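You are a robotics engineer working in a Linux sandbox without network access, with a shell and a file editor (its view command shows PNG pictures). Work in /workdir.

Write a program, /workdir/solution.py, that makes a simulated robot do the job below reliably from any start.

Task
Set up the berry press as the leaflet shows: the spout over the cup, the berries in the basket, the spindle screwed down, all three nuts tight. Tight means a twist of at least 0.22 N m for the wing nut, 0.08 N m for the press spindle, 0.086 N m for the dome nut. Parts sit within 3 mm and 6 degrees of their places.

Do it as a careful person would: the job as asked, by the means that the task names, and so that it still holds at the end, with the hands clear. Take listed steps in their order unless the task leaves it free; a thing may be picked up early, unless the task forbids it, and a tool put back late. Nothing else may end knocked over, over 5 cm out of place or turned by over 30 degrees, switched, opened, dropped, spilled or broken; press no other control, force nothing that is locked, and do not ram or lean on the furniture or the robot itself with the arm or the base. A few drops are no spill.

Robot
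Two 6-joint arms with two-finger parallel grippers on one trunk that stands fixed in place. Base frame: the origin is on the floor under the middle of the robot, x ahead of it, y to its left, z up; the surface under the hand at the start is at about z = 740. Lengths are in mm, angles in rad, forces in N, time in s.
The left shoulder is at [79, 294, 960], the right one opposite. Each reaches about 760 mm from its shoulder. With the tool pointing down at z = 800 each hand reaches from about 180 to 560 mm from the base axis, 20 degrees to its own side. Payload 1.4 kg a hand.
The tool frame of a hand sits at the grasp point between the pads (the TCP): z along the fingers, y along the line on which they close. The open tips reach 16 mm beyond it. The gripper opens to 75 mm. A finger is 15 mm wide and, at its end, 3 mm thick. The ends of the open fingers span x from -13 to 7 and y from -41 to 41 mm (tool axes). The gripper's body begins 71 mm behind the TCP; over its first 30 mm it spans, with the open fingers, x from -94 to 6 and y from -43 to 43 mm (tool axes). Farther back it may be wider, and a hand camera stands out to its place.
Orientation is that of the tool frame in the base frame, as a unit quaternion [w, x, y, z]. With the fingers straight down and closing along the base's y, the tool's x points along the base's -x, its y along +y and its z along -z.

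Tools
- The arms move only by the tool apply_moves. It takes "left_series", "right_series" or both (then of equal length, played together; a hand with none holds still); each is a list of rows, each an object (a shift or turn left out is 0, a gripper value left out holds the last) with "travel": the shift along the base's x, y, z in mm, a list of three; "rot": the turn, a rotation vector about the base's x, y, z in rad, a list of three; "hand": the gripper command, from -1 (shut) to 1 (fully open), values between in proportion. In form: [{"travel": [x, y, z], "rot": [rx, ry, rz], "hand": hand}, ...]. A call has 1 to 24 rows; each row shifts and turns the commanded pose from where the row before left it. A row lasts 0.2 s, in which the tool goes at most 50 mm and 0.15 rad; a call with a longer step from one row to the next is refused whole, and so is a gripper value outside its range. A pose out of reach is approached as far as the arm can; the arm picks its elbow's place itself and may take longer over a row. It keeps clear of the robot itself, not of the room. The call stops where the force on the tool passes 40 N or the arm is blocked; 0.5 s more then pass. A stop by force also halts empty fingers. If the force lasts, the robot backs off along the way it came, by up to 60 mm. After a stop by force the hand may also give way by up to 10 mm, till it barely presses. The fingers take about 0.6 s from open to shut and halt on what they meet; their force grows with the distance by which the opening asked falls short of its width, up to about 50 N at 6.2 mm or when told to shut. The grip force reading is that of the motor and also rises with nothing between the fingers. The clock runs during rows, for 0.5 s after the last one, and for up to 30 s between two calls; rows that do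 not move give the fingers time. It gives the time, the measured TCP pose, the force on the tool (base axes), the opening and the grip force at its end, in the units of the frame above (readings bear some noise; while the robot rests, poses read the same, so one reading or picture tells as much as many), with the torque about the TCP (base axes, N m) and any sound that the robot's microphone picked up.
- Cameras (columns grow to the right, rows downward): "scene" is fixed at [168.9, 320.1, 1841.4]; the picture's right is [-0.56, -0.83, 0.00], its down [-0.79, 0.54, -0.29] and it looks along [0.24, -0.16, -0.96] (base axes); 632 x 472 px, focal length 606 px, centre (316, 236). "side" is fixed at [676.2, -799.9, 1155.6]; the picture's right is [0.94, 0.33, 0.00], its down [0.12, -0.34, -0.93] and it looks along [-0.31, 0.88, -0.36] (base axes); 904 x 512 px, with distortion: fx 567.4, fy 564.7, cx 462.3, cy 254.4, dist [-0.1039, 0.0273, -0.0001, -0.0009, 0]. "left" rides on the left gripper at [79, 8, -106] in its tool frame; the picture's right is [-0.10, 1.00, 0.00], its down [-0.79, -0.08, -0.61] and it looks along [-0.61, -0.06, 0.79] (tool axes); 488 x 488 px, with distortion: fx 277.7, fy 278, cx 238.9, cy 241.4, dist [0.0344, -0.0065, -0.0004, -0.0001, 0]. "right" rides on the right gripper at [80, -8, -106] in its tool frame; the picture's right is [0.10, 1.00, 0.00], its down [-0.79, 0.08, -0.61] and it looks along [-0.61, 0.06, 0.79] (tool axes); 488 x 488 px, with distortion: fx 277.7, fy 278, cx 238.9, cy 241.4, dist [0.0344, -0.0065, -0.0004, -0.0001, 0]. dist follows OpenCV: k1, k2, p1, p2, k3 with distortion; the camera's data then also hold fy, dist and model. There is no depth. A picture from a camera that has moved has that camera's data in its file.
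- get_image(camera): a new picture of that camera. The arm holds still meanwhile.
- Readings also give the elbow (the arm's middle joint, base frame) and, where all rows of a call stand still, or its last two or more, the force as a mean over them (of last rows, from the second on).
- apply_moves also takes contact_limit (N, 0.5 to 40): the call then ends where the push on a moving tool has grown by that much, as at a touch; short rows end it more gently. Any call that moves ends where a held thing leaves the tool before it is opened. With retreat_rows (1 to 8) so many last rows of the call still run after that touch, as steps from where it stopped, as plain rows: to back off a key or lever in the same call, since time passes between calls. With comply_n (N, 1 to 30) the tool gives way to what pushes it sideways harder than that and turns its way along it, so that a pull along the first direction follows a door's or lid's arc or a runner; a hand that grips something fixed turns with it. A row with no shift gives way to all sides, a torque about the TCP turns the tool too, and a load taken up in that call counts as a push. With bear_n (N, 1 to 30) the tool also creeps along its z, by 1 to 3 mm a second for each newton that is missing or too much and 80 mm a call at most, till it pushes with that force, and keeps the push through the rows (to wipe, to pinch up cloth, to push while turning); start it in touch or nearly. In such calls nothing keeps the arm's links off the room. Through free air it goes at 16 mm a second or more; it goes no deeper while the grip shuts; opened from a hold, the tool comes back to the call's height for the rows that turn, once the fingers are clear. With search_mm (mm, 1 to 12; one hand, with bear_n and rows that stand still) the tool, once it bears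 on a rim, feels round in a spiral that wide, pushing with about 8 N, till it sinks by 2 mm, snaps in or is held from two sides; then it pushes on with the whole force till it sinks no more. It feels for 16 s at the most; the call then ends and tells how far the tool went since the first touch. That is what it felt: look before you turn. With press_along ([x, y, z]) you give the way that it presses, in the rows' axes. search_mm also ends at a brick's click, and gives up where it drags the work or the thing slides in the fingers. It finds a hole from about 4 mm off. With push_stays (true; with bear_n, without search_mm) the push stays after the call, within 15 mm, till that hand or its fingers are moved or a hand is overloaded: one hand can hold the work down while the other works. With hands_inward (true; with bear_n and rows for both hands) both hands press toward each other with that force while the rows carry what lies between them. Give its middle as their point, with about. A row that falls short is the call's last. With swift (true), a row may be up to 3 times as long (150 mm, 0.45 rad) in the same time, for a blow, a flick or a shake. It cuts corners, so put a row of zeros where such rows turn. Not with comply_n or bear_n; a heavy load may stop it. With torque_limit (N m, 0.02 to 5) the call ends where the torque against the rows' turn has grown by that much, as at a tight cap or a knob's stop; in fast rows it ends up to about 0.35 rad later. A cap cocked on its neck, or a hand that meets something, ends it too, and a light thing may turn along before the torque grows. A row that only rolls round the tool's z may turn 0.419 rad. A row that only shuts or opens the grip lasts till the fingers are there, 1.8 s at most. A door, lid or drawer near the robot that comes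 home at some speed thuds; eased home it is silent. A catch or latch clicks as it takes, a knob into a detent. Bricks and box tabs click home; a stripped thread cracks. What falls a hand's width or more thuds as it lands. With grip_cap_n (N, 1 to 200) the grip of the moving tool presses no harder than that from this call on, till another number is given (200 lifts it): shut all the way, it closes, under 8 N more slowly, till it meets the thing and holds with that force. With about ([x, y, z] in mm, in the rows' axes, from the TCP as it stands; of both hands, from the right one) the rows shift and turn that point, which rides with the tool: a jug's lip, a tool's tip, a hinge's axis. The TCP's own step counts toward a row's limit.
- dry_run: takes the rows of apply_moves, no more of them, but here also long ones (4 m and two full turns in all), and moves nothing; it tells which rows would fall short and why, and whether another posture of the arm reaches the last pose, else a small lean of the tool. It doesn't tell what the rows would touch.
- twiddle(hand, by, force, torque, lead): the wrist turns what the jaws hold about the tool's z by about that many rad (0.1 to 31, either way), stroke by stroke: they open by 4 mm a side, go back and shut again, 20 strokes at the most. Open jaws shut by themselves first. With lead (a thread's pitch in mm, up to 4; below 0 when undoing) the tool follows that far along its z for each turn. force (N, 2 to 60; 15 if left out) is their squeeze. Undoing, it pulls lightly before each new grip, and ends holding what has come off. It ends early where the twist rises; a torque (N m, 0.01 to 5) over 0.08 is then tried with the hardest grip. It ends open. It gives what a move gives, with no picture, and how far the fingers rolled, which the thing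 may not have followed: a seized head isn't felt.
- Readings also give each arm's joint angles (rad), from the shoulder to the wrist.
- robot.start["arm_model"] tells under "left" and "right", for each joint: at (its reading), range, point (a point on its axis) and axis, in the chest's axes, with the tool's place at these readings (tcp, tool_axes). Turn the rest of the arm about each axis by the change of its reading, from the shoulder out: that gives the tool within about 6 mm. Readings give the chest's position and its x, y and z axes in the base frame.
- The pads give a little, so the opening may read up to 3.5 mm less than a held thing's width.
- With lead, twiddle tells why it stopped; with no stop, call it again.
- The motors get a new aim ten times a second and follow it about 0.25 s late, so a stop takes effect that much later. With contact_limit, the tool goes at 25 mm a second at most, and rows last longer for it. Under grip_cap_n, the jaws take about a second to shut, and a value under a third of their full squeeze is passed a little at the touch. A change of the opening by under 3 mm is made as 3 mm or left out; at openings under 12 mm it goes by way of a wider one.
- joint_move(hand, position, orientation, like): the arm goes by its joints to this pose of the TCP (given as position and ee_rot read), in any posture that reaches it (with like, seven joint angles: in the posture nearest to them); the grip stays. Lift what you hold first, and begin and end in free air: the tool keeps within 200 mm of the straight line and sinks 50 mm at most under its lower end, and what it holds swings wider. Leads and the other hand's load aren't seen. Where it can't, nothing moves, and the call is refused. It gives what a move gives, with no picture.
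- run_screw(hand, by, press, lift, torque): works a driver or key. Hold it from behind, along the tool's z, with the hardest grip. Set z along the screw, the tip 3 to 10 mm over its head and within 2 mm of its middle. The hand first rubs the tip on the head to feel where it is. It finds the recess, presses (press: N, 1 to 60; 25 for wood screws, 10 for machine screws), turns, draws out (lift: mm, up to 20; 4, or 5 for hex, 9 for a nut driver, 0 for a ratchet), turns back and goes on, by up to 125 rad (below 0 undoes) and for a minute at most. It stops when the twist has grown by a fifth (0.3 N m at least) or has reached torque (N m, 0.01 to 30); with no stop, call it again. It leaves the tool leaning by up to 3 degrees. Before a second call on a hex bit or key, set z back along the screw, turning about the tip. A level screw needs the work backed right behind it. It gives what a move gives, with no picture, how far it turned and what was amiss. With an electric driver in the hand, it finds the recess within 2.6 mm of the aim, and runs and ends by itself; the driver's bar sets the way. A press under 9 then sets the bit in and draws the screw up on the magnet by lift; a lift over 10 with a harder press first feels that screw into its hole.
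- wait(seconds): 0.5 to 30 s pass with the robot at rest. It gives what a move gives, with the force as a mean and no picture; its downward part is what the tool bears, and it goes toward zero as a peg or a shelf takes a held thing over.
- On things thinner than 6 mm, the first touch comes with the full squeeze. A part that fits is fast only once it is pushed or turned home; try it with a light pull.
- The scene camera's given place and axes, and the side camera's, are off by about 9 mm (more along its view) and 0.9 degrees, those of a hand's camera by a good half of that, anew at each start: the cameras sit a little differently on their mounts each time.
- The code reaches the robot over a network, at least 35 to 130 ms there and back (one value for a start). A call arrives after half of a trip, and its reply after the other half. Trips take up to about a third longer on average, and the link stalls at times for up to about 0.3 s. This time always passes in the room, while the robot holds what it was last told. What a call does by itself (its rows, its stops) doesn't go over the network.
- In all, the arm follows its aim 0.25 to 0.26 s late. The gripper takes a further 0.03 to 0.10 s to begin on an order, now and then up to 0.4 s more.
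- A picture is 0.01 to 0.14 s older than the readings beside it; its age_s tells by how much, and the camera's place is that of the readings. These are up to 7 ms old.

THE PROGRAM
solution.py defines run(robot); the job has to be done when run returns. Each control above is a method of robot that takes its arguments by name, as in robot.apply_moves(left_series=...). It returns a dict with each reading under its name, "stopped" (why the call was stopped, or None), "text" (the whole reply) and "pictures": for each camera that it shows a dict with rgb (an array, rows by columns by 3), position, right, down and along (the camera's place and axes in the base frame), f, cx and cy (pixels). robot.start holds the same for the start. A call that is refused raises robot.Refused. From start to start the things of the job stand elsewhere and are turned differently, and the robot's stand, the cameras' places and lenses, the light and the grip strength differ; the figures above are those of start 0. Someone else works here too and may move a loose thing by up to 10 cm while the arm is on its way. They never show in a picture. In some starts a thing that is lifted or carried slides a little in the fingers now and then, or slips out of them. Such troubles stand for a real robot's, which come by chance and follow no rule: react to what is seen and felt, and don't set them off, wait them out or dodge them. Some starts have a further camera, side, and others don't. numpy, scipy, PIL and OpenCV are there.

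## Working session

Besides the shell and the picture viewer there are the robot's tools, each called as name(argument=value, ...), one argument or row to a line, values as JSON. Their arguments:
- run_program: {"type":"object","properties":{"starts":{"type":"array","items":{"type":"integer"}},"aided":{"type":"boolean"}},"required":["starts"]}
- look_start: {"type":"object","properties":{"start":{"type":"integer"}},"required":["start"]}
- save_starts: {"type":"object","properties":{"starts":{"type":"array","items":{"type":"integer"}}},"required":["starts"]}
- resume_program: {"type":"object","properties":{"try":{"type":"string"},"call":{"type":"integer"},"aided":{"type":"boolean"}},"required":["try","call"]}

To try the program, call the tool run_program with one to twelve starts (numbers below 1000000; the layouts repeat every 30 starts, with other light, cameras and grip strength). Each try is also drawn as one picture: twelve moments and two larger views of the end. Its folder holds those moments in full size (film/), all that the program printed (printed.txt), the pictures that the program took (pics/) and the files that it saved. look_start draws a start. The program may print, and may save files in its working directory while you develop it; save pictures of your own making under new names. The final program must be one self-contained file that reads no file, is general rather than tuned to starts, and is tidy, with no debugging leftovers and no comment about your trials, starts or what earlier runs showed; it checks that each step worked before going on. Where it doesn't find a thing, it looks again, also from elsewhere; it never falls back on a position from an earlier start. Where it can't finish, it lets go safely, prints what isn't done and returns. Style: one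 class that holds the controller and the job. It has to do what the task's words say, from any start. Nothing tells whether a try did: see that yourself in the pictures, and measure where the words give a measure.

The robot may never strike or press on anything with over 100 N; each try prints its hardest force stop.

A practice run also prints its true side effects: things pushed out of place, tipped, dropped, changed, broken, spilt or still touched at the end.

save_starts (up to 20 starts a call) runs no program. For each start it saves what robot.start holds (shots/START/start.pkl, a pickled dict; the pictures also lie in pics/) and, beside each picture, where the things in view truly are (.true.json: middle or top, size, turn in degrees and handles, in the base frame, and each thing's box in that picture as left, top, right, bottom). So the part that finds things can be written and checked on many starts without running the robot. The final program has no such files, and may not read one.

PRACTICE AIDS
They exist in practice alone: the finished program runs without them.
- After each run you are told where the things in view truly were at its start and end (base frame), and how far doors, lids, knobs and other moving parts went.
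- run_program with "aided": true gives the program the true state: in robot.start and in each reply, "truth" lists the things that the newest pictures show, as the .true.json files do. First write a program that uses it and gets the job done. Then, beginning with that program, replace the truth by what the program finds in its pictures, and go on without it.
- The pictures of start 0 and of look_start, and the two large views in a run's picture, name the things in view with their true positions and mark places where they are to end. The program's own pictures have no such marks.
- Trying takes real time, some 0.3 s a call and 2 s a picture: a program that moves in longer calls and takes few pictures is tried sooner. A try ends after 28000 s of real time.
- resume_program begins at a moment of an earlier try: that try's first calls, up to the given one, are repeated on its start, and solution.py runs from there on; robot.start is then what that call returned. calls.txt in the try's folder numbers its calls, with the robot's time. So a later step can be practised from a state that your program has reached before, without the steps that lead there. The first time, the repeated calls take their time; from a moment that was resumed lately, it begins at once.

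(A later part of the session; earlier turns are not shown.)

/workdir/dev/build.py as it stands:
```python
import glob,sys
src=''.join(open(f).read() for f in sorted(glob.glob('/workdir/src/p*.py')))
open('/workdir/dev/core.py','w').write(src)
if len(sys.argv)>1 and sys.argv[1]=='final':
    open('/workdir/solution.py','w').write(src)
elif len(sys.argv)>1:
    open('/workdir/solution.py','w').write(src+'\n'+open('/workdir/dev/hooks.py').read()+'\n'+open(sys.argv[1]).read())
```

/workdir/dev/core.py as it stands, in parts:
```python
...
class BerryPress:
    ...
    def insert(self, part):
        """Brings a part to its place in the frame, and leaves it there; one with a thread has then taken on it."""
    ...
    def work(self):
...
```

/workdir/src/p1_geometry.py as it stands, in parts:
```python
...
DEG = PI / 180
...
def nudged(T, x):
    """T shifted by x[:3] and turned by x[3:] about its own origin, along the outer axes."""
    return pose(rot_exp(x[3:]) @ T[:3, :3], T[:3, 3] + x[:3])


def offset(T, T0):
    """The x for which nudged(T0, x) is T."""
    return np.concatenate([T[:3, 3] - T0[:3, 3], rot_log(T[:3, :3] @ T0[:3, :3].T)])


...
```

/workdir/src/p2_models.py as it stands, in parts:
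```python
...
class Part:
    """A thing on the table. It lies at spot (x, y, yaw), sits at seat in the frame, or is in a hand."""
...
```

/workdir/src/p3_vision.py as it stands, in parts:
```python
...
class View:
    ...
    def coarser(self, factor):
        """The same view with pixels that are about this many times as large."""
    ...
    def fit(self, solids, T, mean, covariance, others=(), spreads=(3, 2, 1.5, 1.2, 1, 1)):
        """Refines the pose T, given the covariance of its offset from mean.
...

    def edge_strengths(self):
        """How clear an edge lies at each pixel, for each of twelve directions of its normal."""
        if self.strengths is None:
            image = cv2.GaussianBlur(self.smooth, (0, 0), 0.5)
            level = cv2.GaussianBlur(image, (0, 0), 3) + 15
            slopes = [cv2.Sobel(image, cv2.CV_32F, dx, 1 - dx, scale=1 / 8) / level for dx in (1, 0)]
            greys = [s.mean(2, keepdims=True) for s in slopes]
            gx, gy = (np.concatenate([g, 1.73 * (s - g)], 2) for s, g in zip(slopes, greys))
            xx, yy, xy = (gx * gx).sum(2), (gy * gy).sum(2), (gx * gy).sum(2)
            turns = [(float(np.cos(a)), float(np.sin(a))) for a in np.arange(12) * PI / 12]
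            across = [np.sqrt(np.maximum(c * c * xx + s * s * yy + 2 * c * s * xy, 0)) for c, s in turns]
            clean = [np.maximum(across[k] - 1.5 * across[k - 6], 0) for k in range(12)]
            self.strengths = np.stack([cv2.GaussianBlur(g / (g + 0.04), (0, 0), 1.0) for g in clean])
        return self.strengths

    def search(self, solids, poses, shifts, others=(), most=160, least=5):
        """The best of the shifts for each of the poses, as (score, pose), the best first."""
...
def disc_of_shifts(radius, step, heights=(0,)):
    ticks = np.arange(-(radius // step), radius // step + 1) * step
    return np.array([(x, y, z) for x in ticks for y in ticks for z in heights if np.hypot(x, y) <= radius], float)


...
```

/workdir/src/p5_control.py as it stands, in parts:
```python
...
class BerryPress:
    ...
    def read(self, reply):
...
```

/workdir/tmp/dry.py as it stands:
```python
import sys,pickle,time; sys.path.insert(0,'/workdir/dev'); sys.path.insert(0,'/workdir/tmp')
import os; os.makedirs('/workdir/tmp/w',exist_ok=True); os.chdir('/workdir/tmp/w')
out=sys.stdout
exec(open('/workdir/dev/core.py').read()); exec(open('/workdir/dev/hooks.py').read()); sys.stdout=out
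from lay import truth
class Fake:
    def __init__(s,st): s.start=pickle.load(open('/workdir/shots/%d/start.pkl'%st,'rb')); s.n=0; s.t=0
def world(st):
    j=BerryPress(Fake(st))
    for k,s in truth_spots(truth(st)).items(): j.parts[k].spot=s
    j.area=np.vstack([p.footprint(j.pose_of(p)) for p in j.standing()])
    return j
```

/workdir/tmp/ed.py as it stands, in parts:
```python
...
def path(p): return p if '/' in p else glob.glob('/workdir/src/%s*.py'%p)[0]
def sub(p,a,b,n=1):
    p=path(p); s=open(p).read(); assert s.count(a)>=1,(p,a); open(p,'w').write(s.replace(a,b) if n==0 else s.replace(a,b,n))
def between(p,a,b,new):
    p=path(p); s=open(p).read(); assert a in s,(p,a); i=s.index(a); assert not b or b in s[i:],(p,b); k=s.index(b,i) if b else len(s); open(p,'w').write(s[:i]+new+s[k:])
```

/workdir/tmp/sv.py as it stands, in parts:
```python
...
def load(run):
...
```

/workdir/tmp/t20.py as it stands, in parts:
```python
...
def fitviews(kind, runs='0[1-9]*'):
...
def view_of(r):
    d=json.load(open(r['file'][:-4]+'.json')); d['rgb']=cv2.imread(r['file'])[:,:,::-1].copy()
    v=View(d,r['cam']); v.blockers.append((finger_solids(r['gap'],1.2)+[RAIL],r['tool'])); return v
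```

```bash
cd /workdir
cat dev/log.py dev/calls.py dev/ovs.py tmp/ed.py; ls runs | tail -8; sed -n 1,140p runs/046_start42/out.txt | cut -c1-220
```

```text
# log.py RUNNO: key lines of each start
import sys,glob,re
for run in sorted(glob.glob('/workdir/runs/%s*'%sys.argv[1])):
    print('==',run.split('/')[-1]); n=0; last=''; L=open(run+'/out.txt').read().split('\n'); done=[]
    for i,l in enumerate(L):
        if l.startswith('CHECKPOINT'): last=l.split(' call')[0][11:].replace('_done',''); continue
        if re.match(r'Trouble|CRASH|Not done|The |END|LOST|ASIDE|   SLID|   fell|\w*Error|  File.*solution',l) or ('!!' in l and 'torque grew' not in l):
            print('  [%s] %d: %s'%(last,i+1,re.sub(r'; the commanded.*|stopped in row \d+ |apply_moves stopped: ','',l.strip())[:170]))
# calls.py RUN a b : readings of calls a..b
import sys,pickle,glob,numpy as np
np.set_printoptions(precision=2,suppress=True,linewidth=220)
f=open(glob.glob('/workdir/runs/%s*/calls.pkl'%sys.argv[1])[0],'rb'); a,b=int(sys.argv[2]),int(sys.argv[3]); arm='left'
while True:
    try: n,k,kw,r=pickle.load(f)
    except EOFError: break
    if k!='get_image': arm=kw.get('hand') or ('left' if 'left_series' in kw else 'right')
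    if a<=n<=b:
        if k=='get_image': print(n,'image',kw['camera']); continue
        rows=kw.get(arm+'_series',[])
        print(n,k[:5],arm,len(rows),{x:y for x,y in kw.items() if 'series' not in x and k=='apply_moves'},np.array(r[arm+'_position']).round(0),'q',np.array(r[arm+'_joint angles'])[[0,1,3,4,5,6]],'F',np.array(r[arm+'_contact_force']).round(0),'gap',r[arm+'_finger_gap'],(r.get('stopped') or '')[:60])
        if len(sys.argv)>4: print(r['text'][:int(sys.argv[4])])
import sys,cv2,numpy as np,glob
# usage: ovs.py run tags... [crop=y0,y1,x0,x1] [cols=n] [sc=]
a=sys.argv[1:]; o=dict(x.split('=') for x in a if '=' in x); a=[x for x in a if '=' not in x]
run=glob.glob('/workdir/runs/%s*'%a[0])[0]; crop=eval(o.get('crop','0,976,0,976')); cols=int(o.get('cols',2)); sc=float(o.get('sc',1))
ims=[]
for t in a[1:]:
    if t[0]=='r':
        im=cv2.imread(sorted(glob.glob(run+'/pics/%03d_*.png'%int(t[1:])))[0]); im=cv2.resize(im,None,fx=2,fy=2,interpolation=cv2.INTER_CUBIC)
    else: im=cv2.imread(run+'/ov/%04d.jpg'%int(t))
    im=cv2.resize(im[crop[0]:crop[1],crop[2]:crop[3]],None,fx=sc,fy=sc,interpolation=cv2.INTER_AREA if sc<1 else cv2.INTER_CUBIC)
    cv2.putText(im,t,(5,20),0,0.7,(255,255,255),2); ims.append(im)
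while len(ims)%cols: ims.append(np.zeros_like(ims[0]))
cv2.imwrite('/workdir/tmp/a.jpg',np.vstack([np.hstack(ims[i:i+cols]) for i in range(0,len(ims),cols)]),[1,88])
import re,glob,os
os.chdir('/workdir')
def path(p): return p if '/' in p else glob.glob('/workdir/src/%s*.py'%p)[0]
def sub(p,a,b,n=1):
    p=path(p); s=open(p).read(); assert s.count(a)>=1,(p,a); open(p,'w').write(s.replace(a,b) if n==0 else s.replace(a,b,n))
def between(p,a,b,new):
    p=path(p); s=open(p).read(); assert a in s,(p,a); i=s.index(a); assert not b or b in s[i:],(p,b); k=s.index(b,i) if b else len(s); open(p,'w').write(s[:i]+new+s[k:])
045_start68
045_start69
045_start70
045_start71
046_start30
046_start33
046_start42
046_start65
   find frame 4.6 frame  [589.49  39.74]
   find leaflet 0.8 leaflet  [783.51 273.95]
   find frame 4.5 frame same [589.5   39.77]
   find leaflet 0.8 leaflet same [783.55 273.7 ]
   find yoke 5.2 yoke  [ 697.32 -272.73]
   find berries 1.9 berries  [416.52 376.14]
   find pan 4.9 pan  [577.96 267.91]
   find handle 1.9 handle  [ 402.81 -159.57]
   find cup 1.9 cup  [496.45 501.25]
   find plate 1.9 plate  [ 493.88 -313.38]
   find wing 1.9 wing 1  [ 561.76 -325.83]
   find dome 1.7 dome  [ 327.59 -352.34]
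   find plate 0.7 None  [ 536.96 -116.12]
   find disc 0.1 disc  [638.86  48.32]
   find basket 1.9 basket  [592.45 503.62]
   find spindle 1.6 spindle  [402.29  99.88]
   find basket 0.5 None  [ 542.29 -106.53]
mount 0.9618644844073575
mount 0.9404578703333297
   find frame 2.0 frame same [569.59  64.21]
   see 0013 frame share 0.43 chi 1.7 [-15.2   24.27 -12.24   0.01   1.68  -0.35] 
   find frame 3.7 frame same [573.59  55.54]
   see 0015 frame share 0.42 chi 7.6 [-7.37 -0.82 -3.14  0.1  -0.57  0.22] 
CAL [ 1.06 -0.23 -1.54  0.33  1.54  2.02  0.71 -0.34 -0.04  0.02] [580.61  59.2   -1.65]
   find frame 5.0 frame same [601.73  45.96]
   see 0021 frame share 0.63 chi 2.9 [ 21.18 -13.18  -0.74   1.06  -0.47  -3.85] 
   find frame 3.9 frame same [576.88  60.03]
   see 0023 frame share 0.68 chi 5.8 [-2.71  3.22  1.85  1.11 -0.4  -0.22] 
   find frame 2.4 frame same [580.38  54.4 ]
   see 0026 frame share 0.66 chi 1.9 [ 1.87  0.23  1.69  0.33 -0.   -0.16] 
CAL [ 1.31 -0.32 -0.14  1.66 -0.47 -3.65  0.51  0.    0.05 -0.05] [579.18  54.52  -1.64]
LOOK right [ 270.93 -187.63 1017.97] 75.4 {'holder': 0.0, 'leaflet': np.float64(1.7), 'cup': 1.5, 'pan': 1.5, 'disc': np.float64(0.1), 'basket': 1.5, 'berries': 1.5, 'plate': 1.5, 'yoke': 1.5, 'wing 1': 1.5, 'wing 2': 0.
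   find holder 4.4 holder  [ 536.02 -102.5 ]
   see 0028 holder share 0.85 chi 1.2 [-0.64 -0.23 -2.59 -0.17  0.26 -0.04] 
   find yoke 0.3 yoke same [ 696.98 -255.89]
   find handle 5.2 handle same [ 402.93 -151.23]
   see 0028 handle share 0.81 chi 0.3 [10.54 -6.4  -0.23 -0.04  0.07  1.74] 
   find dome 5.1 dome same [ 334.43 -347.21]
   see 0028 dome share 0.70 chi 0.6 [17.04 -9.36 -0.15  0.01 -0.01  0.03] 
   find wing 3.2 wing 1 same [ 568.28 -313.62]
   see 0028 wing 1 share 0.64 chi 0.5 [16.94 -2.67  0.11 -0.01 -0.01  1.01] 
   find plate 4.7 plate same [ 498.81 -302.95]
   see 0028 plate share 0.60 chi 0.4 [15.19 -4.3   0.26  0.01 -0.08  0.02] 
LOOK left [ 257.76  441.64 1063.32] 91.2 {'leaflet': np.float64(1.7), 'cup': 1.5, 'pan': 1.5, 'disc': np.float64(0.1), 'basket': 1.5, 'berries': 1.5, 'yoke': np.float64(1.8), 'wing 2': 0.0, 'spindle': 1.5}
   find frame 0.3 frame same [569.63  57.34]
   find holder 1.5 holder same [524.16 -99.35]
   see 0031 holder share 0.62 chi 3.9 [-11.18  -2.06  -1.87  -0.03   0.3   -0.66] 
   find berries 5.1 berries same [405.9 366.7]
   see 0031 berries share 0.44 chi 1.0 [  0.27 -24.77   0.28   0.    -0.03  -0.03] 
   find pan 3.4 pan same [551.31 270.25]
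   see 0031 pan share 0.42 chi 1.1 [-17.28 -12.03  -1.68  -0.01   0.25  -0.58] 
   find wing 1.0 wing 1 same [ 557.74 -306.72]
   see 0031 wing 1 share 0.67 chi 2.1 [-6.86  0.52 -3.2   0.16  0.19 -0.19] 
   find wing 0.6 wing 2  [368.64 -32.83]
   see 0031 wing 2 share 0.70 chi 0.0 [ 0.01  0.31 -0.23  0.02  0.02 -0.99] 
   find cup 4.3 cup same [478.28 494.91]
   see 0031 cup share 0.62 chi 1.1 [ -7.51 -21.03  -1.18  -0.09   0.2    0.01] 
   find disc 1.4 disc  [332.26  66.14]
   see 0031 disc share 0.72 chi 0.1 [ 0.19 -0.83 -0.35  0.06  0.06  0.01] 
   find plate 0.2 plate same [ 494.94 -306.07]
   find spindle 2.8 spindle same [391.95  92.31]
   see 0031 spindle share 0.59 chi 1.1 [ -0.28 -21.7    0.01  -0.02   0.    -4.89] 
   find basket 1.9 basket same [566.28 496.97]
   see 0031 basket share 0.44 chi 3.7 [-16.02 -21.73  -3.99  -0.1    0.57  -0.91] 
   find basket 0.0 None  [837.47 646.78]
LOOK left [ 316.07  116.53 1036.88] 111.7 {'leaflet': np.float64(1.7), 'disc': np.float64(1.4), 'basket': np.float64(3.4), 'yoke': np.float64(1.8), 'wing 2': np.float64(0.6)}
   find berries 0.4 berries  [425.1  401.87]
   find holder 3.4 holder same [531.59 -95.92]
   see 0033 holder share 0.46 chi 4.6 [-2.34  4.66 -3.96  0.46  0.43 -0.17] 
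   find wing 5.1 wing 2 same [370.87 -11.03]
   see 0033 wing 2 share 0.62 chi 0.1 [-0.16  0.39 -0.49  0.07  0.06  0.01] 
   find disc 1.6 disc same [335.04  90.15]
   see 0033 disc share 0.64 chi 51.0 [ 1.14 24.53  1.79  0.71  0.56  0.44] 
   find spindle 2.7 spindle same [400.93 107.68]
   see 0033 spindle share 0.42 chi 27.6 [ 2.36 14.76  1.51  0.51  0.2  -1.12] 
LOOK right [ 511.74 -393.26  956.61] 125.5 {'leaflet': np.float64(1.7), 'disc': np.float64(3.0), 'basket': np.float64(3.4), 'yoke': np.float64(1.8)}
   find holder 4.2 holder same [ 535.99 -102.2 ]
   see 0036 holder share 0.74 chi 0.5 [-0.96  0.61 -0.91 -0.03  0.12 -0.11] 
   find yoke 5.2 yoke same [ 701.1  -257.75]
   see 0036 yoke share 0.82 chi 0.4 [14.13  0.26  0.07 -0.03 -0.02  1.99] 
   find basket 0.2 basket same [569.14 514.5 ]
LOOK left [120.23 146.15 988.32] 136.9 {'leaflet': np.float64(1.7), 'disc': np.float64(3.0)}
   find handle 3.0 handle same [ 412.93 -139.97]
   see 0039 handle share 0.69 chi 28.2 [13.31 10.89 -3.77  0.71 -0.35  0.26] 
   find berries 1.7 berries same [444.08 391.29]
   see 0039 berries share 0.14 chi 0.5 [-1.1   1.84 -0.08  0.07  0.02  0.1 ] 
   find pan 1.8 pan same [606.08 280.86]
   see 0039 pan share 0.24 chi 9.8 [ 7.35  0.99  6.65  0.22 -0.61  0.1 ] 
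   find wing 3.3 wing 2 same [384.07  -7.85]
   see 0039 wing 2 share 0.71 chi 20.6 [ 8.08  7.3   0.3   0.32 -0.49  0.44] 
   find wing 1.7 wing 1 same [ 548.78 -289.65]
   see 0039 wing 1 share 0.62 chi 14.8 [  1.67   9.8  -11.52   0.82   0.48   0.83] 
   find disc 5.1 disc same [353.5   85.38]
   see 0039 disc share 0.64 chi 47.6 [11.96 18.52  1.28  0.53 -0.31  1.02] 
   find plate 0.9 plate same [ 487.84 -284.41]
   see 0039 plate share 0.59 chi 8.6 [ 3.12  6.9  -7.26  0.57  0.26  0.58] 
   find spindle 3.1 spindle same [415.76 101.68]
   see 0039 spindle share 0.43 chi 4.7 [ 4.51 -1.62  3.32 -0.17 -0.45  0.4 ] 
CHECKPOINT survey call 39 t 136.9
SPOTS {'frame': ([586.6, 45.9, -1.7], np.float64(20.4)), 'holder': ([539.2, -109.3, -0.0], np.float64(13.4)), 'leaflet': ([773.2, 288.5, -1.6], np.float64(1.7)), 'cup': ([497.9, 493.0, 0.0], np.float64(5.8)), 'pan': ([56
PLAN cup left last lean 15 15 [0.48 0.96 1.22 0.78 1.66 0.37] 136.9
   pinpoint [(1.1, array([19.68, -1.01,  0.  ]))]
   see 0042 cup share 0.53 chi 0.3 [-0.55  0.   -0.64 -0.01 -0.01 -0.01] 
   pinpoint [(2.3, array([ 0.99, -2.5 ,  0.  ]))]
   see 0044 cup share 0.55 chi 0.0 [ 0.34 -0.05  0.27  0.02 -0.02  0.01] 
PLAN cup left last lean 15 15 [0.48 0.96 1.22 0.77 1.66 0.37] 150.3
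   pinpoint [(3.3, array([-0.69, -0.38,  0.  ]))]
   see 0046 cup share 0.55 chi 0.3 [ 0.43  0.02  0.74  0.04 -0.09  0.01] 
   land [ 0.65 -0.67 -0.03]
   at grasp [-0.65  0.67  0.03 -0.01  0.18  0.27]
   gap 45.4 [-0.75  0.99 -0.28 -0.01  0.18  0.27] [ 0.4 -0.4  0.4]
   see 0052 frame share 0.31 chi 7.2 [ 0.19 -4.47  2.2  -0.38 -0.16 -0.25] 
   see 0053 frame share 0.33 chi 4.0 [ 0.37 -3.02  1.86 -0.3  -0.14 -0.2 ] 
   see 0053 cup share 0.59 chi 0.0 [ 0.68  0.22 -0.42 -0.44  0.55  0.  ] ERR [ 13.63 -13.56  -0.5 ] tilt 2
   see 0053 cup share 0.68 chi 0.0 [0.2  0.07 0.46 0.39 0.43 0.  ] ERR [ 15.05 -14.1   -2.21] tilt 2
   line up [ 0.66 -3.15  2.57 -0.04 -1.05 -0.14]
   work in 0 0 [-0.13  0.2   3.46] [-0.77  0.05  1.9   0.61 -0.13  0.03] entry 3.5 [-4.1  2.7  2.5]
   see 0056 frame share 0.27 chi 2.5 [ 0.22 -2.26  1.1  -0.25 -0.1  -0.02] 
   see 0056 cup share 0.67 chi 0.0 [ 1.7   0.08 -0.98 -0.21  0.99  0.  ] ERR [ 14.02 -13.71  -1.67] tilt 1
   see 0056 cup share 0.70 chi 0.0 [ 0.4   0.24  0.46  0.56 -0.3  -0.  ] ERR [ 14.28 -13.94  -1.62] tilt 1
   seen [ 0.64  0.04  1.74  0.82  0.29 -0.11]
   see 0059 frame share 0.30 chi 3.8 [ 1.63 -2.58  2.38 -0.33 -0.27 -0.15] 
   see 0059 cup share 0.67 chi 0.0 [-0.27  2.28  0.89  0.45 -0.26  0.  ] ERR [ 13.11 -11.51  -2.43] tilt 0
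   SEAT cup [-2.24 -0.47  0.9   0.52  0.   -0.  ]
CHECKPOINT cup_done call 59 t 172.9
cpu 82
PLAN pan left last lean 35 35 [0.49 1.03 0.97 0.96 2.12 1.11] 172.9
   pinpoint [(1.0, array([26.7 , -4.82,  0.07])), (-0.6, array([25.08, -4.27, -1.31]))]
   see 0061 pan share 0.29 chi 1.3 [-3.51  0.47 -1.7   0.06  0.26  0.31] 
PLAN pan left last lean 35 35 [ 0.45  0.88  1.29  0.44  1.33 -0.37] 176.8
   pinpoint [(0.1, array([4.73, 6.01, 0.01])), (-2.0, array([ 3.29,  6.79, -2.21]))]
   see 0064 pan share 0.28 chi 1.8 [-1.72  1.52 -1.45  0.2   0.05 -0.76] 
   land [ 0.66 -1.21  1.17]
   at grasp [-0.66  1.21 -1.17  0.09 -0.19  0.24]
   gap 2.2 [ 0.55 -0.05 -0.27 -0.21 -0.45  0.04] [ 0.8 -0.1  0. ]
   see 0069 frame share 0.24 chi 8.0 [ 3.8   2.62  0.95  0.23 -0.47  0.21] 
   find frame 4.4 frame same [589.15  39.86]
   find leaflet 0.8 leaflet same [783.55 273.92]
   find yoke 5.2 yoke same [ 697.37 -272.79]
   find berries 1.9 berries same [416.85 376.41]
```

```bash
cd /workdir && python3 dev/ovs.py 046_start42 13 15 21 53 sc=0.75 && python3 - <<'E'
import pickle,sys
sys.path.insert(0,'tmp')
f=open('runs/046_start42/calls.pkl','rb')
n,k,kw,r=pickle.load(f)
for t in r.get('truth') or []: print(t['name'],t['centre'],t['yaw'])
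while True:
    n,k,kw,r=pickle.load(f)
    if r.get('truth') and k=='get_image':
        for t in r['truth']: print(t['name'],t['centre'],t['yaw'])
        break
E
```

```text
berry press frame [560.0, 46.0, 830.0] -95.0
enamel juice cup [496.0, 508.0, 757.0] -28.0
spouted juice pan [567.0, 281.0, 750.0] -119.0
grooved drain disc [337.0, 87.0, 745.0] 105.0
perforated press basket [592.0, 511.0, 774.0] 135.0
muslin berry parcel [419.0, 379.0, 761.0] -92.0
pressing plate [504.0, -310.0, 756.0] 87.0
press yoke [706.0, -267.0, 750.0] 137.0
cross handle [411.0, -157.0, 745.0] 59.0
wing nut [373.0, -13.0, 750.0] -25.0
wing nut [572.0, -321.0, 750.0] -13.0
press spindle [407.0, 139.0, 751.0] -160.0
dome nut [339.0, -350.0, 750.0] -113.0
spindle holder [545.0, -110.0, 753.0] -90.0
berry press frame [560.0, 46.0, 830.0] -95.0
enamel juice cup [496.0, 508.0, 757.0] -28.0
spouted juice pan [567.0, 281.0, 750.0] -119.0
grooved drain disc [337.0, 87.0, 745.0] 105.0
perforated press basket [592.0, 511.0, 774.0] 135.0
muslin berry parcel [419.0, 379.0, 761.0] -92.0
pressing plate [504.0, -310.0, 756.0] 87.0
press yoke [706.0, -267.0, 750.0] 137.0
cross handle [411.0, -157.0, 745.0] 59.0
wing nut [373.0, -13.0, 750.0] -25.0
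wing nut [572.0, -321.0, 750.0] -13.0
press spindle [407.0, 139.0, 751.0] -160.0
dome nut [339.0, -350.0, 750.0] -113.0
```

View /workdir/tmp/a.jpg

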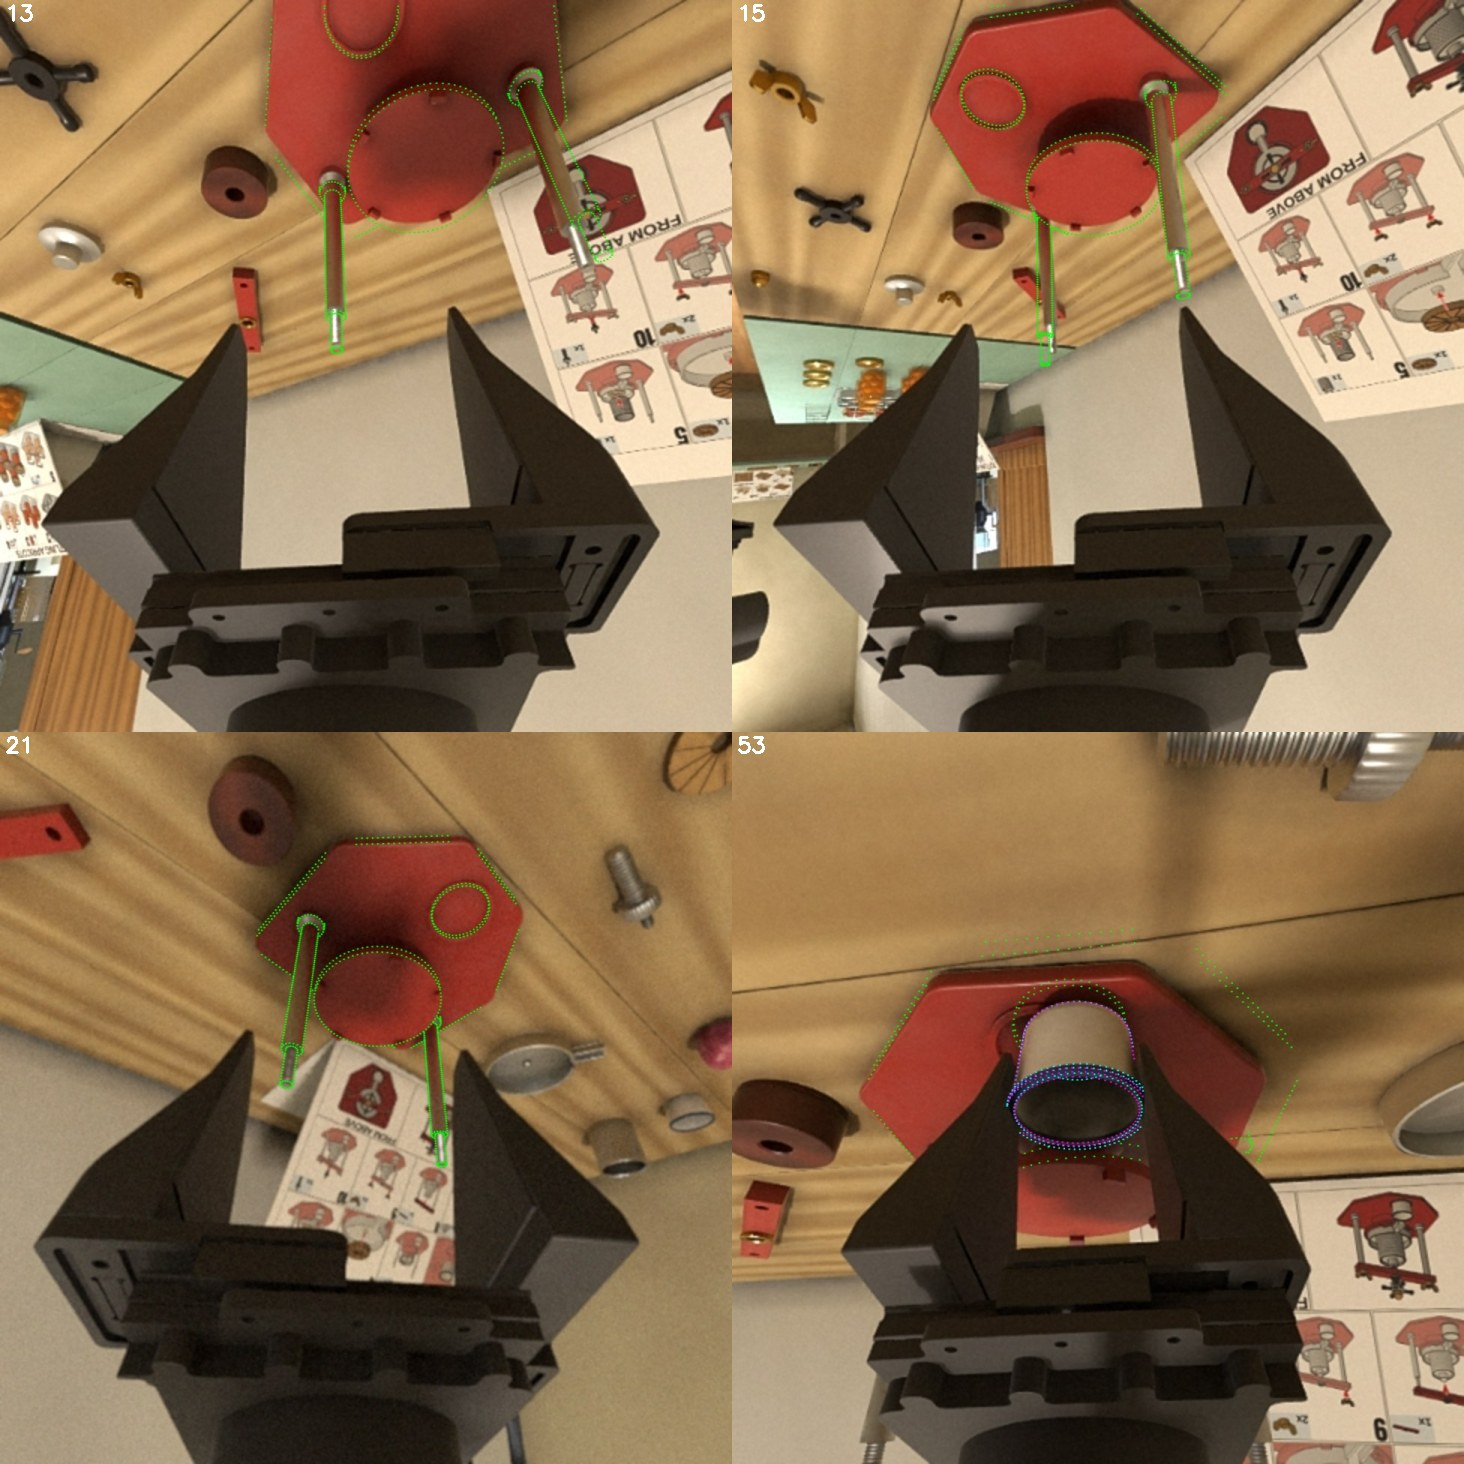

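```bash
cd /workdir && for d in runs/044_* runs/045_* runs/046_*; do echo -n "$(basename $d): "; awk '/CHECKPOINT survey/{exit} /see .* frame share/{printf "%s ",$5} /^CAL/{printf "| "}' $d/out.txt; echo; done; for d in runs/046_start33 runs/046_start30 runs/046_start65; do echo $d; grep "see .* frame share" $d/out.txt | awk '{printf "%s ",$5}'; echo; done; cat tmp/t20.py tmp/sv.py | head -80
```

```text
044_start31: 0.75 0.74 0.78 0.78 0.76 0.76 
044_start35: 0.71 0.71 0.69 0.57 0.70 0.70 
044_start37: 0.74 0.68 0.65 0.71 0.66 0.75 
044_start40: 0.67 0.59 0.66 0.69 0.67 0.66 
044_start44: 0.75 0.75 0.74 0.71 0.68 0.74 
044_start45: 0.75 0.69 0.72 0.67 0.75 0.68 
044_start46: 0.70 0.70 0.72 0.72 0.73 0.74 
044_start47: 0.70 0.69 0.67 0.73 0.74 0.74 
044_start51: 0.69 0.73 0.75 0.75 0.72 0.70 
044_start55: 0.75 0.76 0.75 0.72 0.68 0.71 
044_start58: 0.70 0.69 0.73 0.69 0.67 0.72 
044_start59: 0.73 0.71 0.73 0.74 0.76 0.72 
045_start60: 0.59 0.60 0.64 | 0.68 0.72 0.68 | 0.67 
045_start61: 0.68 0.74 0.73 | | 0.57 0.75 0.79 
045_start62: 0.71 0.74 0.77 | 0.68 0.74 0.66 | 0.76 0.70 
045_start63: 0.69 0.69 0.70 | 0.76 0.74 0.74 | 0.78 
045_start64: 0.58 0.72 0.67 | 0.67 0.70 0.71 | 0.73 
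045_start65: 0.69 0.67 0.68 | 0.68 0.72 0.70 | 0.75 0.75 0.78 0.76 0.75 0.53 0.70 0.73 0.68 0.71 0.67 0.71 
045_start66: 0.76 0.71 0.74 | 0.59 0.63 0.60 | 0.59 0.76 0.82 
045_start67: 0.77 0.71 0.71 | 0.75 0.74 0.79 | 0.84 0.82 
045_start68: 0.76 0.76 0.74 | 0.56 0.67 0.61 | 0.51 0.64 
045_start69: 0.76 0.75 0.74 | 0.72 0.72 0.63 | 0.64 
045_start70: 0.73 0.66 | 0.61 0.68 0.70 | 0.76 0.74 
045_start71: 0.70 0.72 0.66 | 0.77 0.73 0.77 | 0.70 0.79 0.68 0.79 
046_start30: 0.69 0.72 0.75 | 0.69 0.71 0.68 | 0.76 0.72 
046_start33: 0.65 0.67 0.68 | 0.65 0.64 0.63 | 0.68 
046_start42: 0.43 0.42 | 0.63 0.68 0.66 | 
046_start65: 0.68 0.68 0.68 | 0.71 0.72 0.70 | 0.75 0.74 0.68 0.71 0.75 
runs/046_start33
0.65 0.67 0.68 0.65 0.64 0.63 0.68 0.69 0.58 0.60 0.61 0.63 0.69 0.69 0.66 0.67 0.65 0.64 0.65 0.63 0.68 0.65 0.65 0.64 0.67 0.65 0.65 0.67 0.64 0.64 0.68 0.63 0.76 0.76 0.74 0.76 0.78 0.52 0.64 0.64 0.65 0.66 0.72 0.72 0.68 0.72 0.73 0.78 0.71 0.71 0.71 0.54 0.54 0.69 0.56 0.56 0.70 0.72 0.72 0.71 0.71 0.59 0.59 0.60 0.55 0.54 0.65 
runs/046_start30
0.69 0.72 0.75 0.69 0.71 0.68 0.76 0.72 0.64 0.65 0.65 0.66 0.59 0.59 0.57 0.60 0.59 0.58 0.67 0.72 0.72 0.70 0.69 0.62 0.62 0.63 0.67 0.73 0.72 0.71 0.67 0.66 0.66 0.61 0.69 0.64 0.62 0.61 0.59 0.61 0.62 0.73 0.73 0.71 0.71 0.71 0.70 0.71 0.71 0.16 0.71 0.71 0.70 0.69 0.70 0.69 0.70 0.68 0.68 0.66 0.67 0.67 0.66 0.68 0.67 0.68 0.71 0.71 0.71 0.72 0.71 0.71 0.68 0.65 0.66 0.67 0.65 0.63 0.67 0.72 0.74 0.74 0.75 0.76 0.77 0.80 0.83 0.85 0.74 0.00 0.71 0.69 0.00 0.37 0.09 0.78 0.75 0.68 0.66 0.66 0.67 0.66 0.68 0.68 0.66 0.67 0.68 0.69 
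runs/046_start65
0.68 0.68 0.68 0.71 0.72 0.70 0.75 0.74 0.68 0.71 0.75 0.58 0.57 0.62 0.59 0.73 0.74 0.76 0.75 0.75 0.68 0.66 0.74 0.74 0.75 0.76 0.76 0.70 0.63 
exec(open('/workdir/tmp/dry.py').read())
import glob, json
def picmap(run):
    calls=[int(l.split()[0]) for l in open(run+'/calls.txt') if 'get_image' in l]
    pics=sorted([p for p in glob.glob(run+'/pics/*.png') if not p.split('/')[-1].startswith('000_')],key=lambda p:int(p.split('/')[-1].split('_')[0]))
    return dict(zip(calls,pics)) if len(calls)==len(pics) else dict(zip(calls[::-1],pics[::-1]))
def fitviews(kind, runs='0[1-9]*'):
    out=[]
    for run in sorted(glob.glob('/workdir/runs/%s'%runs)):
      if not os.path.exists(run+'/calls.txt'): continue
      pm=picmap(run)
      for f in sorted(glob.glob(run+'/fits/*.pkl')):
        recs=[]
        with open(f,'rb') as fh:
            while True:
                try: recs.append(pickle.load(fh))
                except EOFError: break
        for r in recs:
            if kind and r['part'].split()[0]!=kind: continue
            n=int(f[-8:-4]); p=pm.get(n)
            if not p or not ('left' in p[-12:] or 'right' in p[-12:]): continue
            arm='left' if 'left' in p[-12:] else 'right'
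            tool=[t for t in r['tools'] if t[0]==arm][0]
            r.update(run=run.split('/')[-1],n=n,file=p,arm=arm,tool=tool[1],gap=tool[2],load=tool[3]); out.append(r)
    return out
def view_of(r):
    d=json.load(open(r['file'][:-4]+'.json')); d['rgb']=cv2.imread(r['file'])[:,:,::-1].copy()
    v=View(d,r['cam']); v.blockers.append((finger_solids(r['gap'],1.2)+[RAIL],r['tool'])); return v
exec(open('/workdir/tmp/dry.py').read())
import glob
def load(run):
    d=pickle.load(open(run+'/survey.pkl','rb')); out=[]
    allth={}
    for v in d['views']:
        for t in v['truth']: allth[t['name'],tuple(np.round(np.array(t['centre'])/8))]=t
    for v in d['views']:
        T=v['T']; w=View(dict(right=T[:3,0],down=T[:3,1],along=T[:3,2],position=T[:3,3],f=v['focal'][0],fy=v['focal'][1],cx=v['centre'][0],cy=v['centre'][1],dist=v['dist'],rgb=v['rgb']),T)
        if v['arm']: w.blockers.append((finger_solids(v['gap'],1.2)+[RAIL],v['tool']))
        w.kind,w.table,w.arm,w.tool=v['kind'],v['table'],v['arm'],v['tool']
        w.truth=[(k.split()[0],s) for k,s in truth_spots(v['truth']).items()]
        w.all=[(k.split()[0],s) for t in allth.values() for k,s in truth_spots([t]).items()]
        out.append(w)
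    return out
RUNS=sorted(glob.glob('/workdir/runs/*/survey.pkl')); RUNS=[r[:-11] for r in RUNS]
PARTS={k:Part(k,None) for k in SOLIDS}
```

```bash
cd /workdir && cat > tmp/e1.py <<'E'
exec(open('/workdir/tmp/ed.py').read())
sub('p3','''    def edge_strengths(self):''','''    def hunt(self, solids, T, mean, covariance, others):
        """Like fit, for a large thing whose pose is doubtful: the best fit from many leans and turns round T."""
        leans = np.arange(-5, 5.1, 2.5) * DEG
        poses = [nudged(T, np.array([0, 0, 0, *turn])) for turn in product(leans, leans, leans[::2])]
        found = self.coarser(2.2).search(solids, poses, disc_of_shifts(30, 3, (-16, 0, 16)), others)
        fits = [self.fit(solids, start, mean, covariance, others, (5, 4, 3, 2, 1.5, 1, 1)) for _, start in found[:6]]
        return max(fits, key=lambda fit: fit[2], default=(T, covariance, 0.0))

    def edge_strengths(self):''')
E
python3 tmp/e1.py && python3 dev/build.py && cat > tmp/t30.py <<'E'
exec(open('/workdir/tmp/t20.py').read())
import time
rng=np.random.default_rng(0)
F=PARTS['frame'] if 'PARTS' in globals() else Part('frame',None)
def others_of(r): return [(Part(k,None).solids,T) for k,T in r['others'].items() if T is not None and k!='frame' and (k in r['seated'] or k==r['load'])]
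S=np.diag([20,20,15,.04,.04,.06])**2
R=[r for r in fitviews('frame','046_start42')]
for r in R[:14]:
    v=view_of(r); t=time.time(); T,_,sh=v.hunt(F.solids,r['T'],r['T'],S,others_of(r)); print(r['n'],'%.2f -> %.2f'%(r['share'],sh),offset(T,r['T'])*[1,1,1,57,57,57],'%.1fs'%(time.time()-t))
R=[r for r in fitviews('frame','04[56]*') if r['share']>0.5]
for r in R[::9]:
    v=view_of(r); x=rng.normal(size=6)*[10,10,8,.035,.035,.04]; T0=nudged(r['T'],x); o=others_of(r)
    T,_,sh=v.hunt(F.solids,T0,T0,S,o); print(r['run'],r['n'],'%.2f -> %.2f'%(r['share'],sh),offset(T,r['T'])*[1,1,1,57,57,57],x*[1,1,1,57,57,57])
E
python3 tmp/t30.py
```

```text
13 0.43 -> 0.72 [-2.33  1.93 -8.17  3.1   4.1  -0.47] 1.6s
15 0.42 -> 0.72 [  1.34  -9.82 -16.04   1.42   4.62  -0.32] 1.6s
21 0.63 -> 0.63 [ 0.05  0.05 -0.06  0.01 -0.01  0.01] 1.6s
23 0.68 -> 0.69 [-0.31  0.08  0.19  0.03  0.05 -0.01] 1.7s
26 0.66 -> 0.66 [-0.53  0.12  0.08  0.1   0.37  0.15] 1.8s
52 0.31 -> 0.73 [ 12.43 -13.66 -10.13   2.33   3.13  -0.49] 1.6s
53 0.33 -> 0.73 [ 12.33 -13.49 -10.37   2.25   3.22  -0.39] 1.6s
56 0.27 -> 0.73 [ 12.47 -14.15 -10.34   2.29   3.21  -0.66] 1.6s
59 0.30 -> 0.71 [ 12.16 -11.52 -10.6    1.94   2.63  -0.48] 1.7s
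69 0.24 -> 0.77 [  8.55 -15.58 -12.6    1.     3.8   -0.17] 1.1s
75 0.68 -> 0.69 [-0.15 -0.11  0.12 -0.05  0.08  0.  ] 1.4s
80 0.30 -> 0.76 [  6.51 -13.86 -11.49   1.25   3.72  -0.8 ] 1.1s
82 0.23 -> 0.69 [  9.03 -12.77 -12.04   1.31   3.64  -0.7 ] 1.1s
84 0.32 -> 0.70 [  5.7  -16.35 -11.95   1.08   3.9   -0.83] 1.0s
045_start60 13 0.59 -> 0.59 [ 0.09  0.   -0.05 -0.   -0.04 -0.  ] [ 1.26 -1.32  5.12  0.21 -1.07  0.82]
045_start61 18 0.73 -> 0.73 [ 0.06 -0.03 -0.16  0.01  0.08 -0.01] [13.04  9.47 -5.63 -2.52 -1.24  0.09]
045_start62 26 0.66 -> 0.66 [-0.14 -0.27  0.17  0.01  0.09  0.03] [-23.25  -2.19  -9.97  -1.46  -1.09  -0.72]
045_start63 34 0.78 -> 0.70 [-1.62 -1.86  0.65  2.27 -1.11  0.5 ] [ 4.12 10.43 -1.03  2.73 -1.33  0.8 ]
045_start65 15 0.67 -> 0.68 [-0.01 -0.15 -0.12 -0.07  0.01  0.01] [ 9.03  0.94 -5.95 -1.84 -0.91  0.5 ]
045_start65 43 0.75 -> 0.79 [-2.54 -2.78  1.88  0.    0.16 -0.8 ] [-10.1   -2.09  -1.27   1.08   0.43   0.81]
045_start66 15 0.71 -> 0.71 [ 0.11 -0.25 -0.26 -0.04 -0.01  0.02] [-6.54 -1.3   6.27  2.98 -2.51  3.45]
045_start67 15 0.71 -> 0.71 [ 0.15 -0.05 -0.22  0.01  0.03  0.02] [13.46  7.81  2.12 -0.63  2.91  4.47]
045_start68 18 0.74 -> 0.74 [ 0.14 -0.11 -0.23 -0.04  0.02  0.03] [18.02 13.15  2.86 -2.41 -0.01  1.5 ]
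045_start69 21 0.72 -> 0.72 [ 0.05  0.03 -0.05  0.02 -0.03 -0.  ] [-12.88   3.95   3.44   1.39  -2.36  -1.51]
045_start70 30 0.76 -> 0.77 [-2.51  1.81  1.64  0.19  0.06 -0.16] [ -4.36 -11.7   13.91  -0.99   0.66  -0.59]
045_start71 31 0.79 -> 0.65 [-2.27  4.09  2.14 -1.34 -1.4   0.34] [15.83 13.2   5.07 -4.4   0.1   1.56]
046_start30 29 0.76 -> 0.77 [-0.13  0.18 -0.31  0.28  0.08 -0.18] [10.04 -6.18 14.58 -2.63 -1.32  2.13]
046_start30 67 0.60 -> 0.60 [-0.72 -2.22 -2.02 -0.69  0.09  0.66] [ 0.49 20.02  1.51 -1.26 -0.75 -2.49]
046_start30 106 0.62 -> 0.40 [-1.54  0.55 -0.34  0.76  1.85 -1.29] [-12.78   6.3    4.65   2.58  -1.51   3.85]
046_start30 157 0.61 -> 0.64 [ 0.17 -0.42 -0.92 -0.21 -0.28  0.21] [-2.87 15.74 -3.46 -1.47  0.5   2.35]
046_start30 228 0.73 -> 0.73 [-0.06  0.02  0.15 -0.    0.05 -0.04] [  1.61  -5.86 -10.73  -2.8    1.     2.26]
046_start30 288 0.70 -> 0.70 [ 0.05 -0.01 -0.12 -0.01 -0.   -0.  ] [ -1.64 -10.74   6.98  -2.55  -1.42   1.42]
046_start30 343 0.67 -> 0.67 [ 0.05 -0.03 -0.18 -0.02  0.01 -0.02] [-22.5    3.86  -4.65   0.22  -0.15   0.46]
046_start30 391 0.71 -> 0.71 [ 0.16 -0.14 -0.16 -0.04 -0.01 -0.05] [ 6.94 -7.58 11.37  1.45  1.68  2.66]
046_start30 458 0.72 -> 0.73 [-2.17 -3.76  0.88 -1.78  0.6  -1.18] [ 7.88  8.44  0.6  -2.85 -0.27 -1.75]
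046_start30 653 0.74 -> 0.80 [ 0.51 -1.45 -4.79 -1.34 -0.79  0.2 ] [-14.23   2.58  -4.55  -2.05  -2.08   0.61]
046_start30 721 0.66 -> 0.70 [-1.26  2.04 -5.27  0.65  0.79 -0.13] [ 3.59 13.22 -0.11  2.08  2.8   2.62]
046_start33 18 0.68 -> 0.68 [ 0.04 -0.61 -0.58 -0.06 -0.02  0.16] [-23.65  12.29   2.72   0.85   0.74   0.87]
046_start33 64 0.63 -> 0.64 [ 0.16  0.59 -0.11  0.31  0.19  0.02] [  3.19  -3.59 -15.21  -0.22  -1.6    2.46]
046_start33 98 0.68 -> 0.69 [ 0.03  0.02  0.07 -0.04  0.07 -0.13] [-2.89  0.83 -6.8  -1.02 -0.02 -3.39]
046_start33 141 0.64 -> 0.64 [-0.01 -0.02  0.14  0.03  0.03  0.07] [ 3.01 -1.06 -9.49 -4.78  1.02 -0.68]
046_start33 179 0.64 -> 0.54 [-3.47 -1.82  3.    0.54  0.54 -2.28] [-5.3  -2.36 14.53 -0.1   0.17 -3.39]
046_start33 314 0.78 -> 0.78 [-0.22 -0.4   2.09  0.86  1.33  0.27] [16.47  9.17  8.54  0.1   1.83  0.85]
046_start33 488 0.70 -> 0.72 [-0.84 -0.31 -1.73 -0.59 -1.91  0.38] [  6.13  -1.52 -11.79   2.05  -3.86  -0.55]
046_start33 531 0.54 -> 0.52 [ 0.08 -0.7  -0.8  -1.19 -0.19  0.34] [ -2.05 -10.43   4.9   -0.4   -0.87   1.19]
046_start65 21 0.71 -> 0.71 [ 0.02  0.02 -0.04 -0.01 -0.01 -0.  ] [-4.77 13.89  2.81 -0.95 -3.88 -2.98]
046_start65 88 0.57 -> 0.70 [ 0.03  0.12  0.63 -0.36  0.58  0.1 ] [10.87 -0.51 -2.27  3.28 -2.56 -1.34]
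046_start65 123 0.66 -> 0.66 [ 0.16 -0.08  0.09 -0.1  -0.09  0.13] [-4.73  5.86 -5.31 -1.22 -3.2   1.66]
```

```bash
cd /workdir && python3 - <<'E'
import pickle,glob,re
for run in sorted(glob.glob('runs/04[56]*')):
    f=open(run+'/calls.pkl','rb')
    while True:
        try: n,k,kw,r=pickle.load(f)
        except EOFError: break
        t=r.get('text','')
        if 'short' in t or 'reach' in t:
            rows=kw.get('left_series') or kw.get('right_series') or []
            i=t.find('\n')
            print(run[5:],n,k,len(rows),'|',[l for l in t.split('\n') if 'short' in l or 'reach' in l][0][:330])
E
```

```text
046_start30 678 apply_moves 24 | right hand out of reach, approached as far as the arm can: row 6 (row 6: the arm would meet the robot's body; short by 3.0 mm and 0.14 rad)
046_start30 679 apply_moves 18 | right hand out of reach, approached as far as the arm can: row 2 (row 2: joint 4 at its end (1 is at the shoulder); short by 8.0 mm and 0.087 rad)
046_start30 680 apply_moves 4 | right hand out of reach, approached as far as the arm can: row 2 (row 2: joint 4, 5 at its end (1 is at the shoulder); short by 23.0 mm and 0.07 rad)
046_start30 681 apply_moves 3 | right hand out of reach, approached as far as the arm can: row 1 (row 1: joint 4, 5 at its end (1 is at the shoulder); short by 7.0 mm and 0.07 rad)
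046_start30 683 apply_moves 24 | right hand out of reach, approached as far as the arm can: row 1 (row 1: joint 4, 5 at its end (1 is at the shoulder); short by 8.0 mm and 0.052 rad)
046_start30 684 apply_moves 13 | right hand out of reach, approached as far as the arm can: row 1 (row 1: joint 3, 4, 5 at its end (1 is at the shoulder); short by 27.0 mm and 0.087 rad)
046_start65 146 apply_moves 4 | right hand out of reach, approached as far as the arm can: row 2 (row 2: the arm would meet the robot's body; short by 4.0 mm and 0.0 rad)
046_start65 148 apply_moves 6 | right hand out of reach, approached as far as the arm can: row 5 (row 5: the arm would meet the robot's body; short by 8.0 mm and 0.017 rad)
046_start65 150 apply_moves 6 | right hand out of reach, approached as far as the arm can: row 5 (row 5: the arm would meet the robot's body; short by 8.0 mm and 0.017 rad)
046_start65 158 apply_moves 7 | right hand out of reach, approached as far as the arm can: row 6 (row 6: the arm would meet the robot's body; short by 7.0 mm and 0.0 rad)
046_start65 160 apply_moves 6 | right hand out of reach, approached as far as the arm can: row 5 (row 5: the arm would meet the robot's body; short by 8.0 mm and 0.017 rad)
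046_start65 162 apply_moves 6 | right hand out of reach, approached as far as the arm can: row 5 (row 5: the arm would meet the robot's body; short by 7.0 mm and 0.017 rad)
046_start65 186 apply_moves 7 | right hand out of reach, approached as far as the arm can: row 6 (row 6: the arm would meet the robot's body; short by 8.0 mm and 0.0 rad)
046_start65 188 apply_moves 6 | right hand out of reach, approached as far as the arm can: row 5 (row 5: the arm would meet the robot's body; short by 8.0 mm and 0.017 rad)
046_start65 190 apply_moves 6 | right hand out of reach, approached as far as the arm can: row 5 (row 5: the arm would meet the robot's body; short by 9.0 mm and 0.017 rad)
046_start65 198 apply_moves 7 | right hand out of reach, approached as far as the arm can: row 6 (row 6: the arm would meet the robot's body; short by 8.0 mm and 0.0 rad)
046_start65 200 apply_moves 6 | right hand out of reach, approached as far as the arm can: row 5 (row 5: the arm would meet the robot's body; short by 9.0 mm and 0.017 rad)
046_start65 202 apply_moves 6 | right hand out of reach, approached as far as the arm can: row 5 (row 5: the arm would meet the robot's body; short by 8.0 mm and 0.017 rad)
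```

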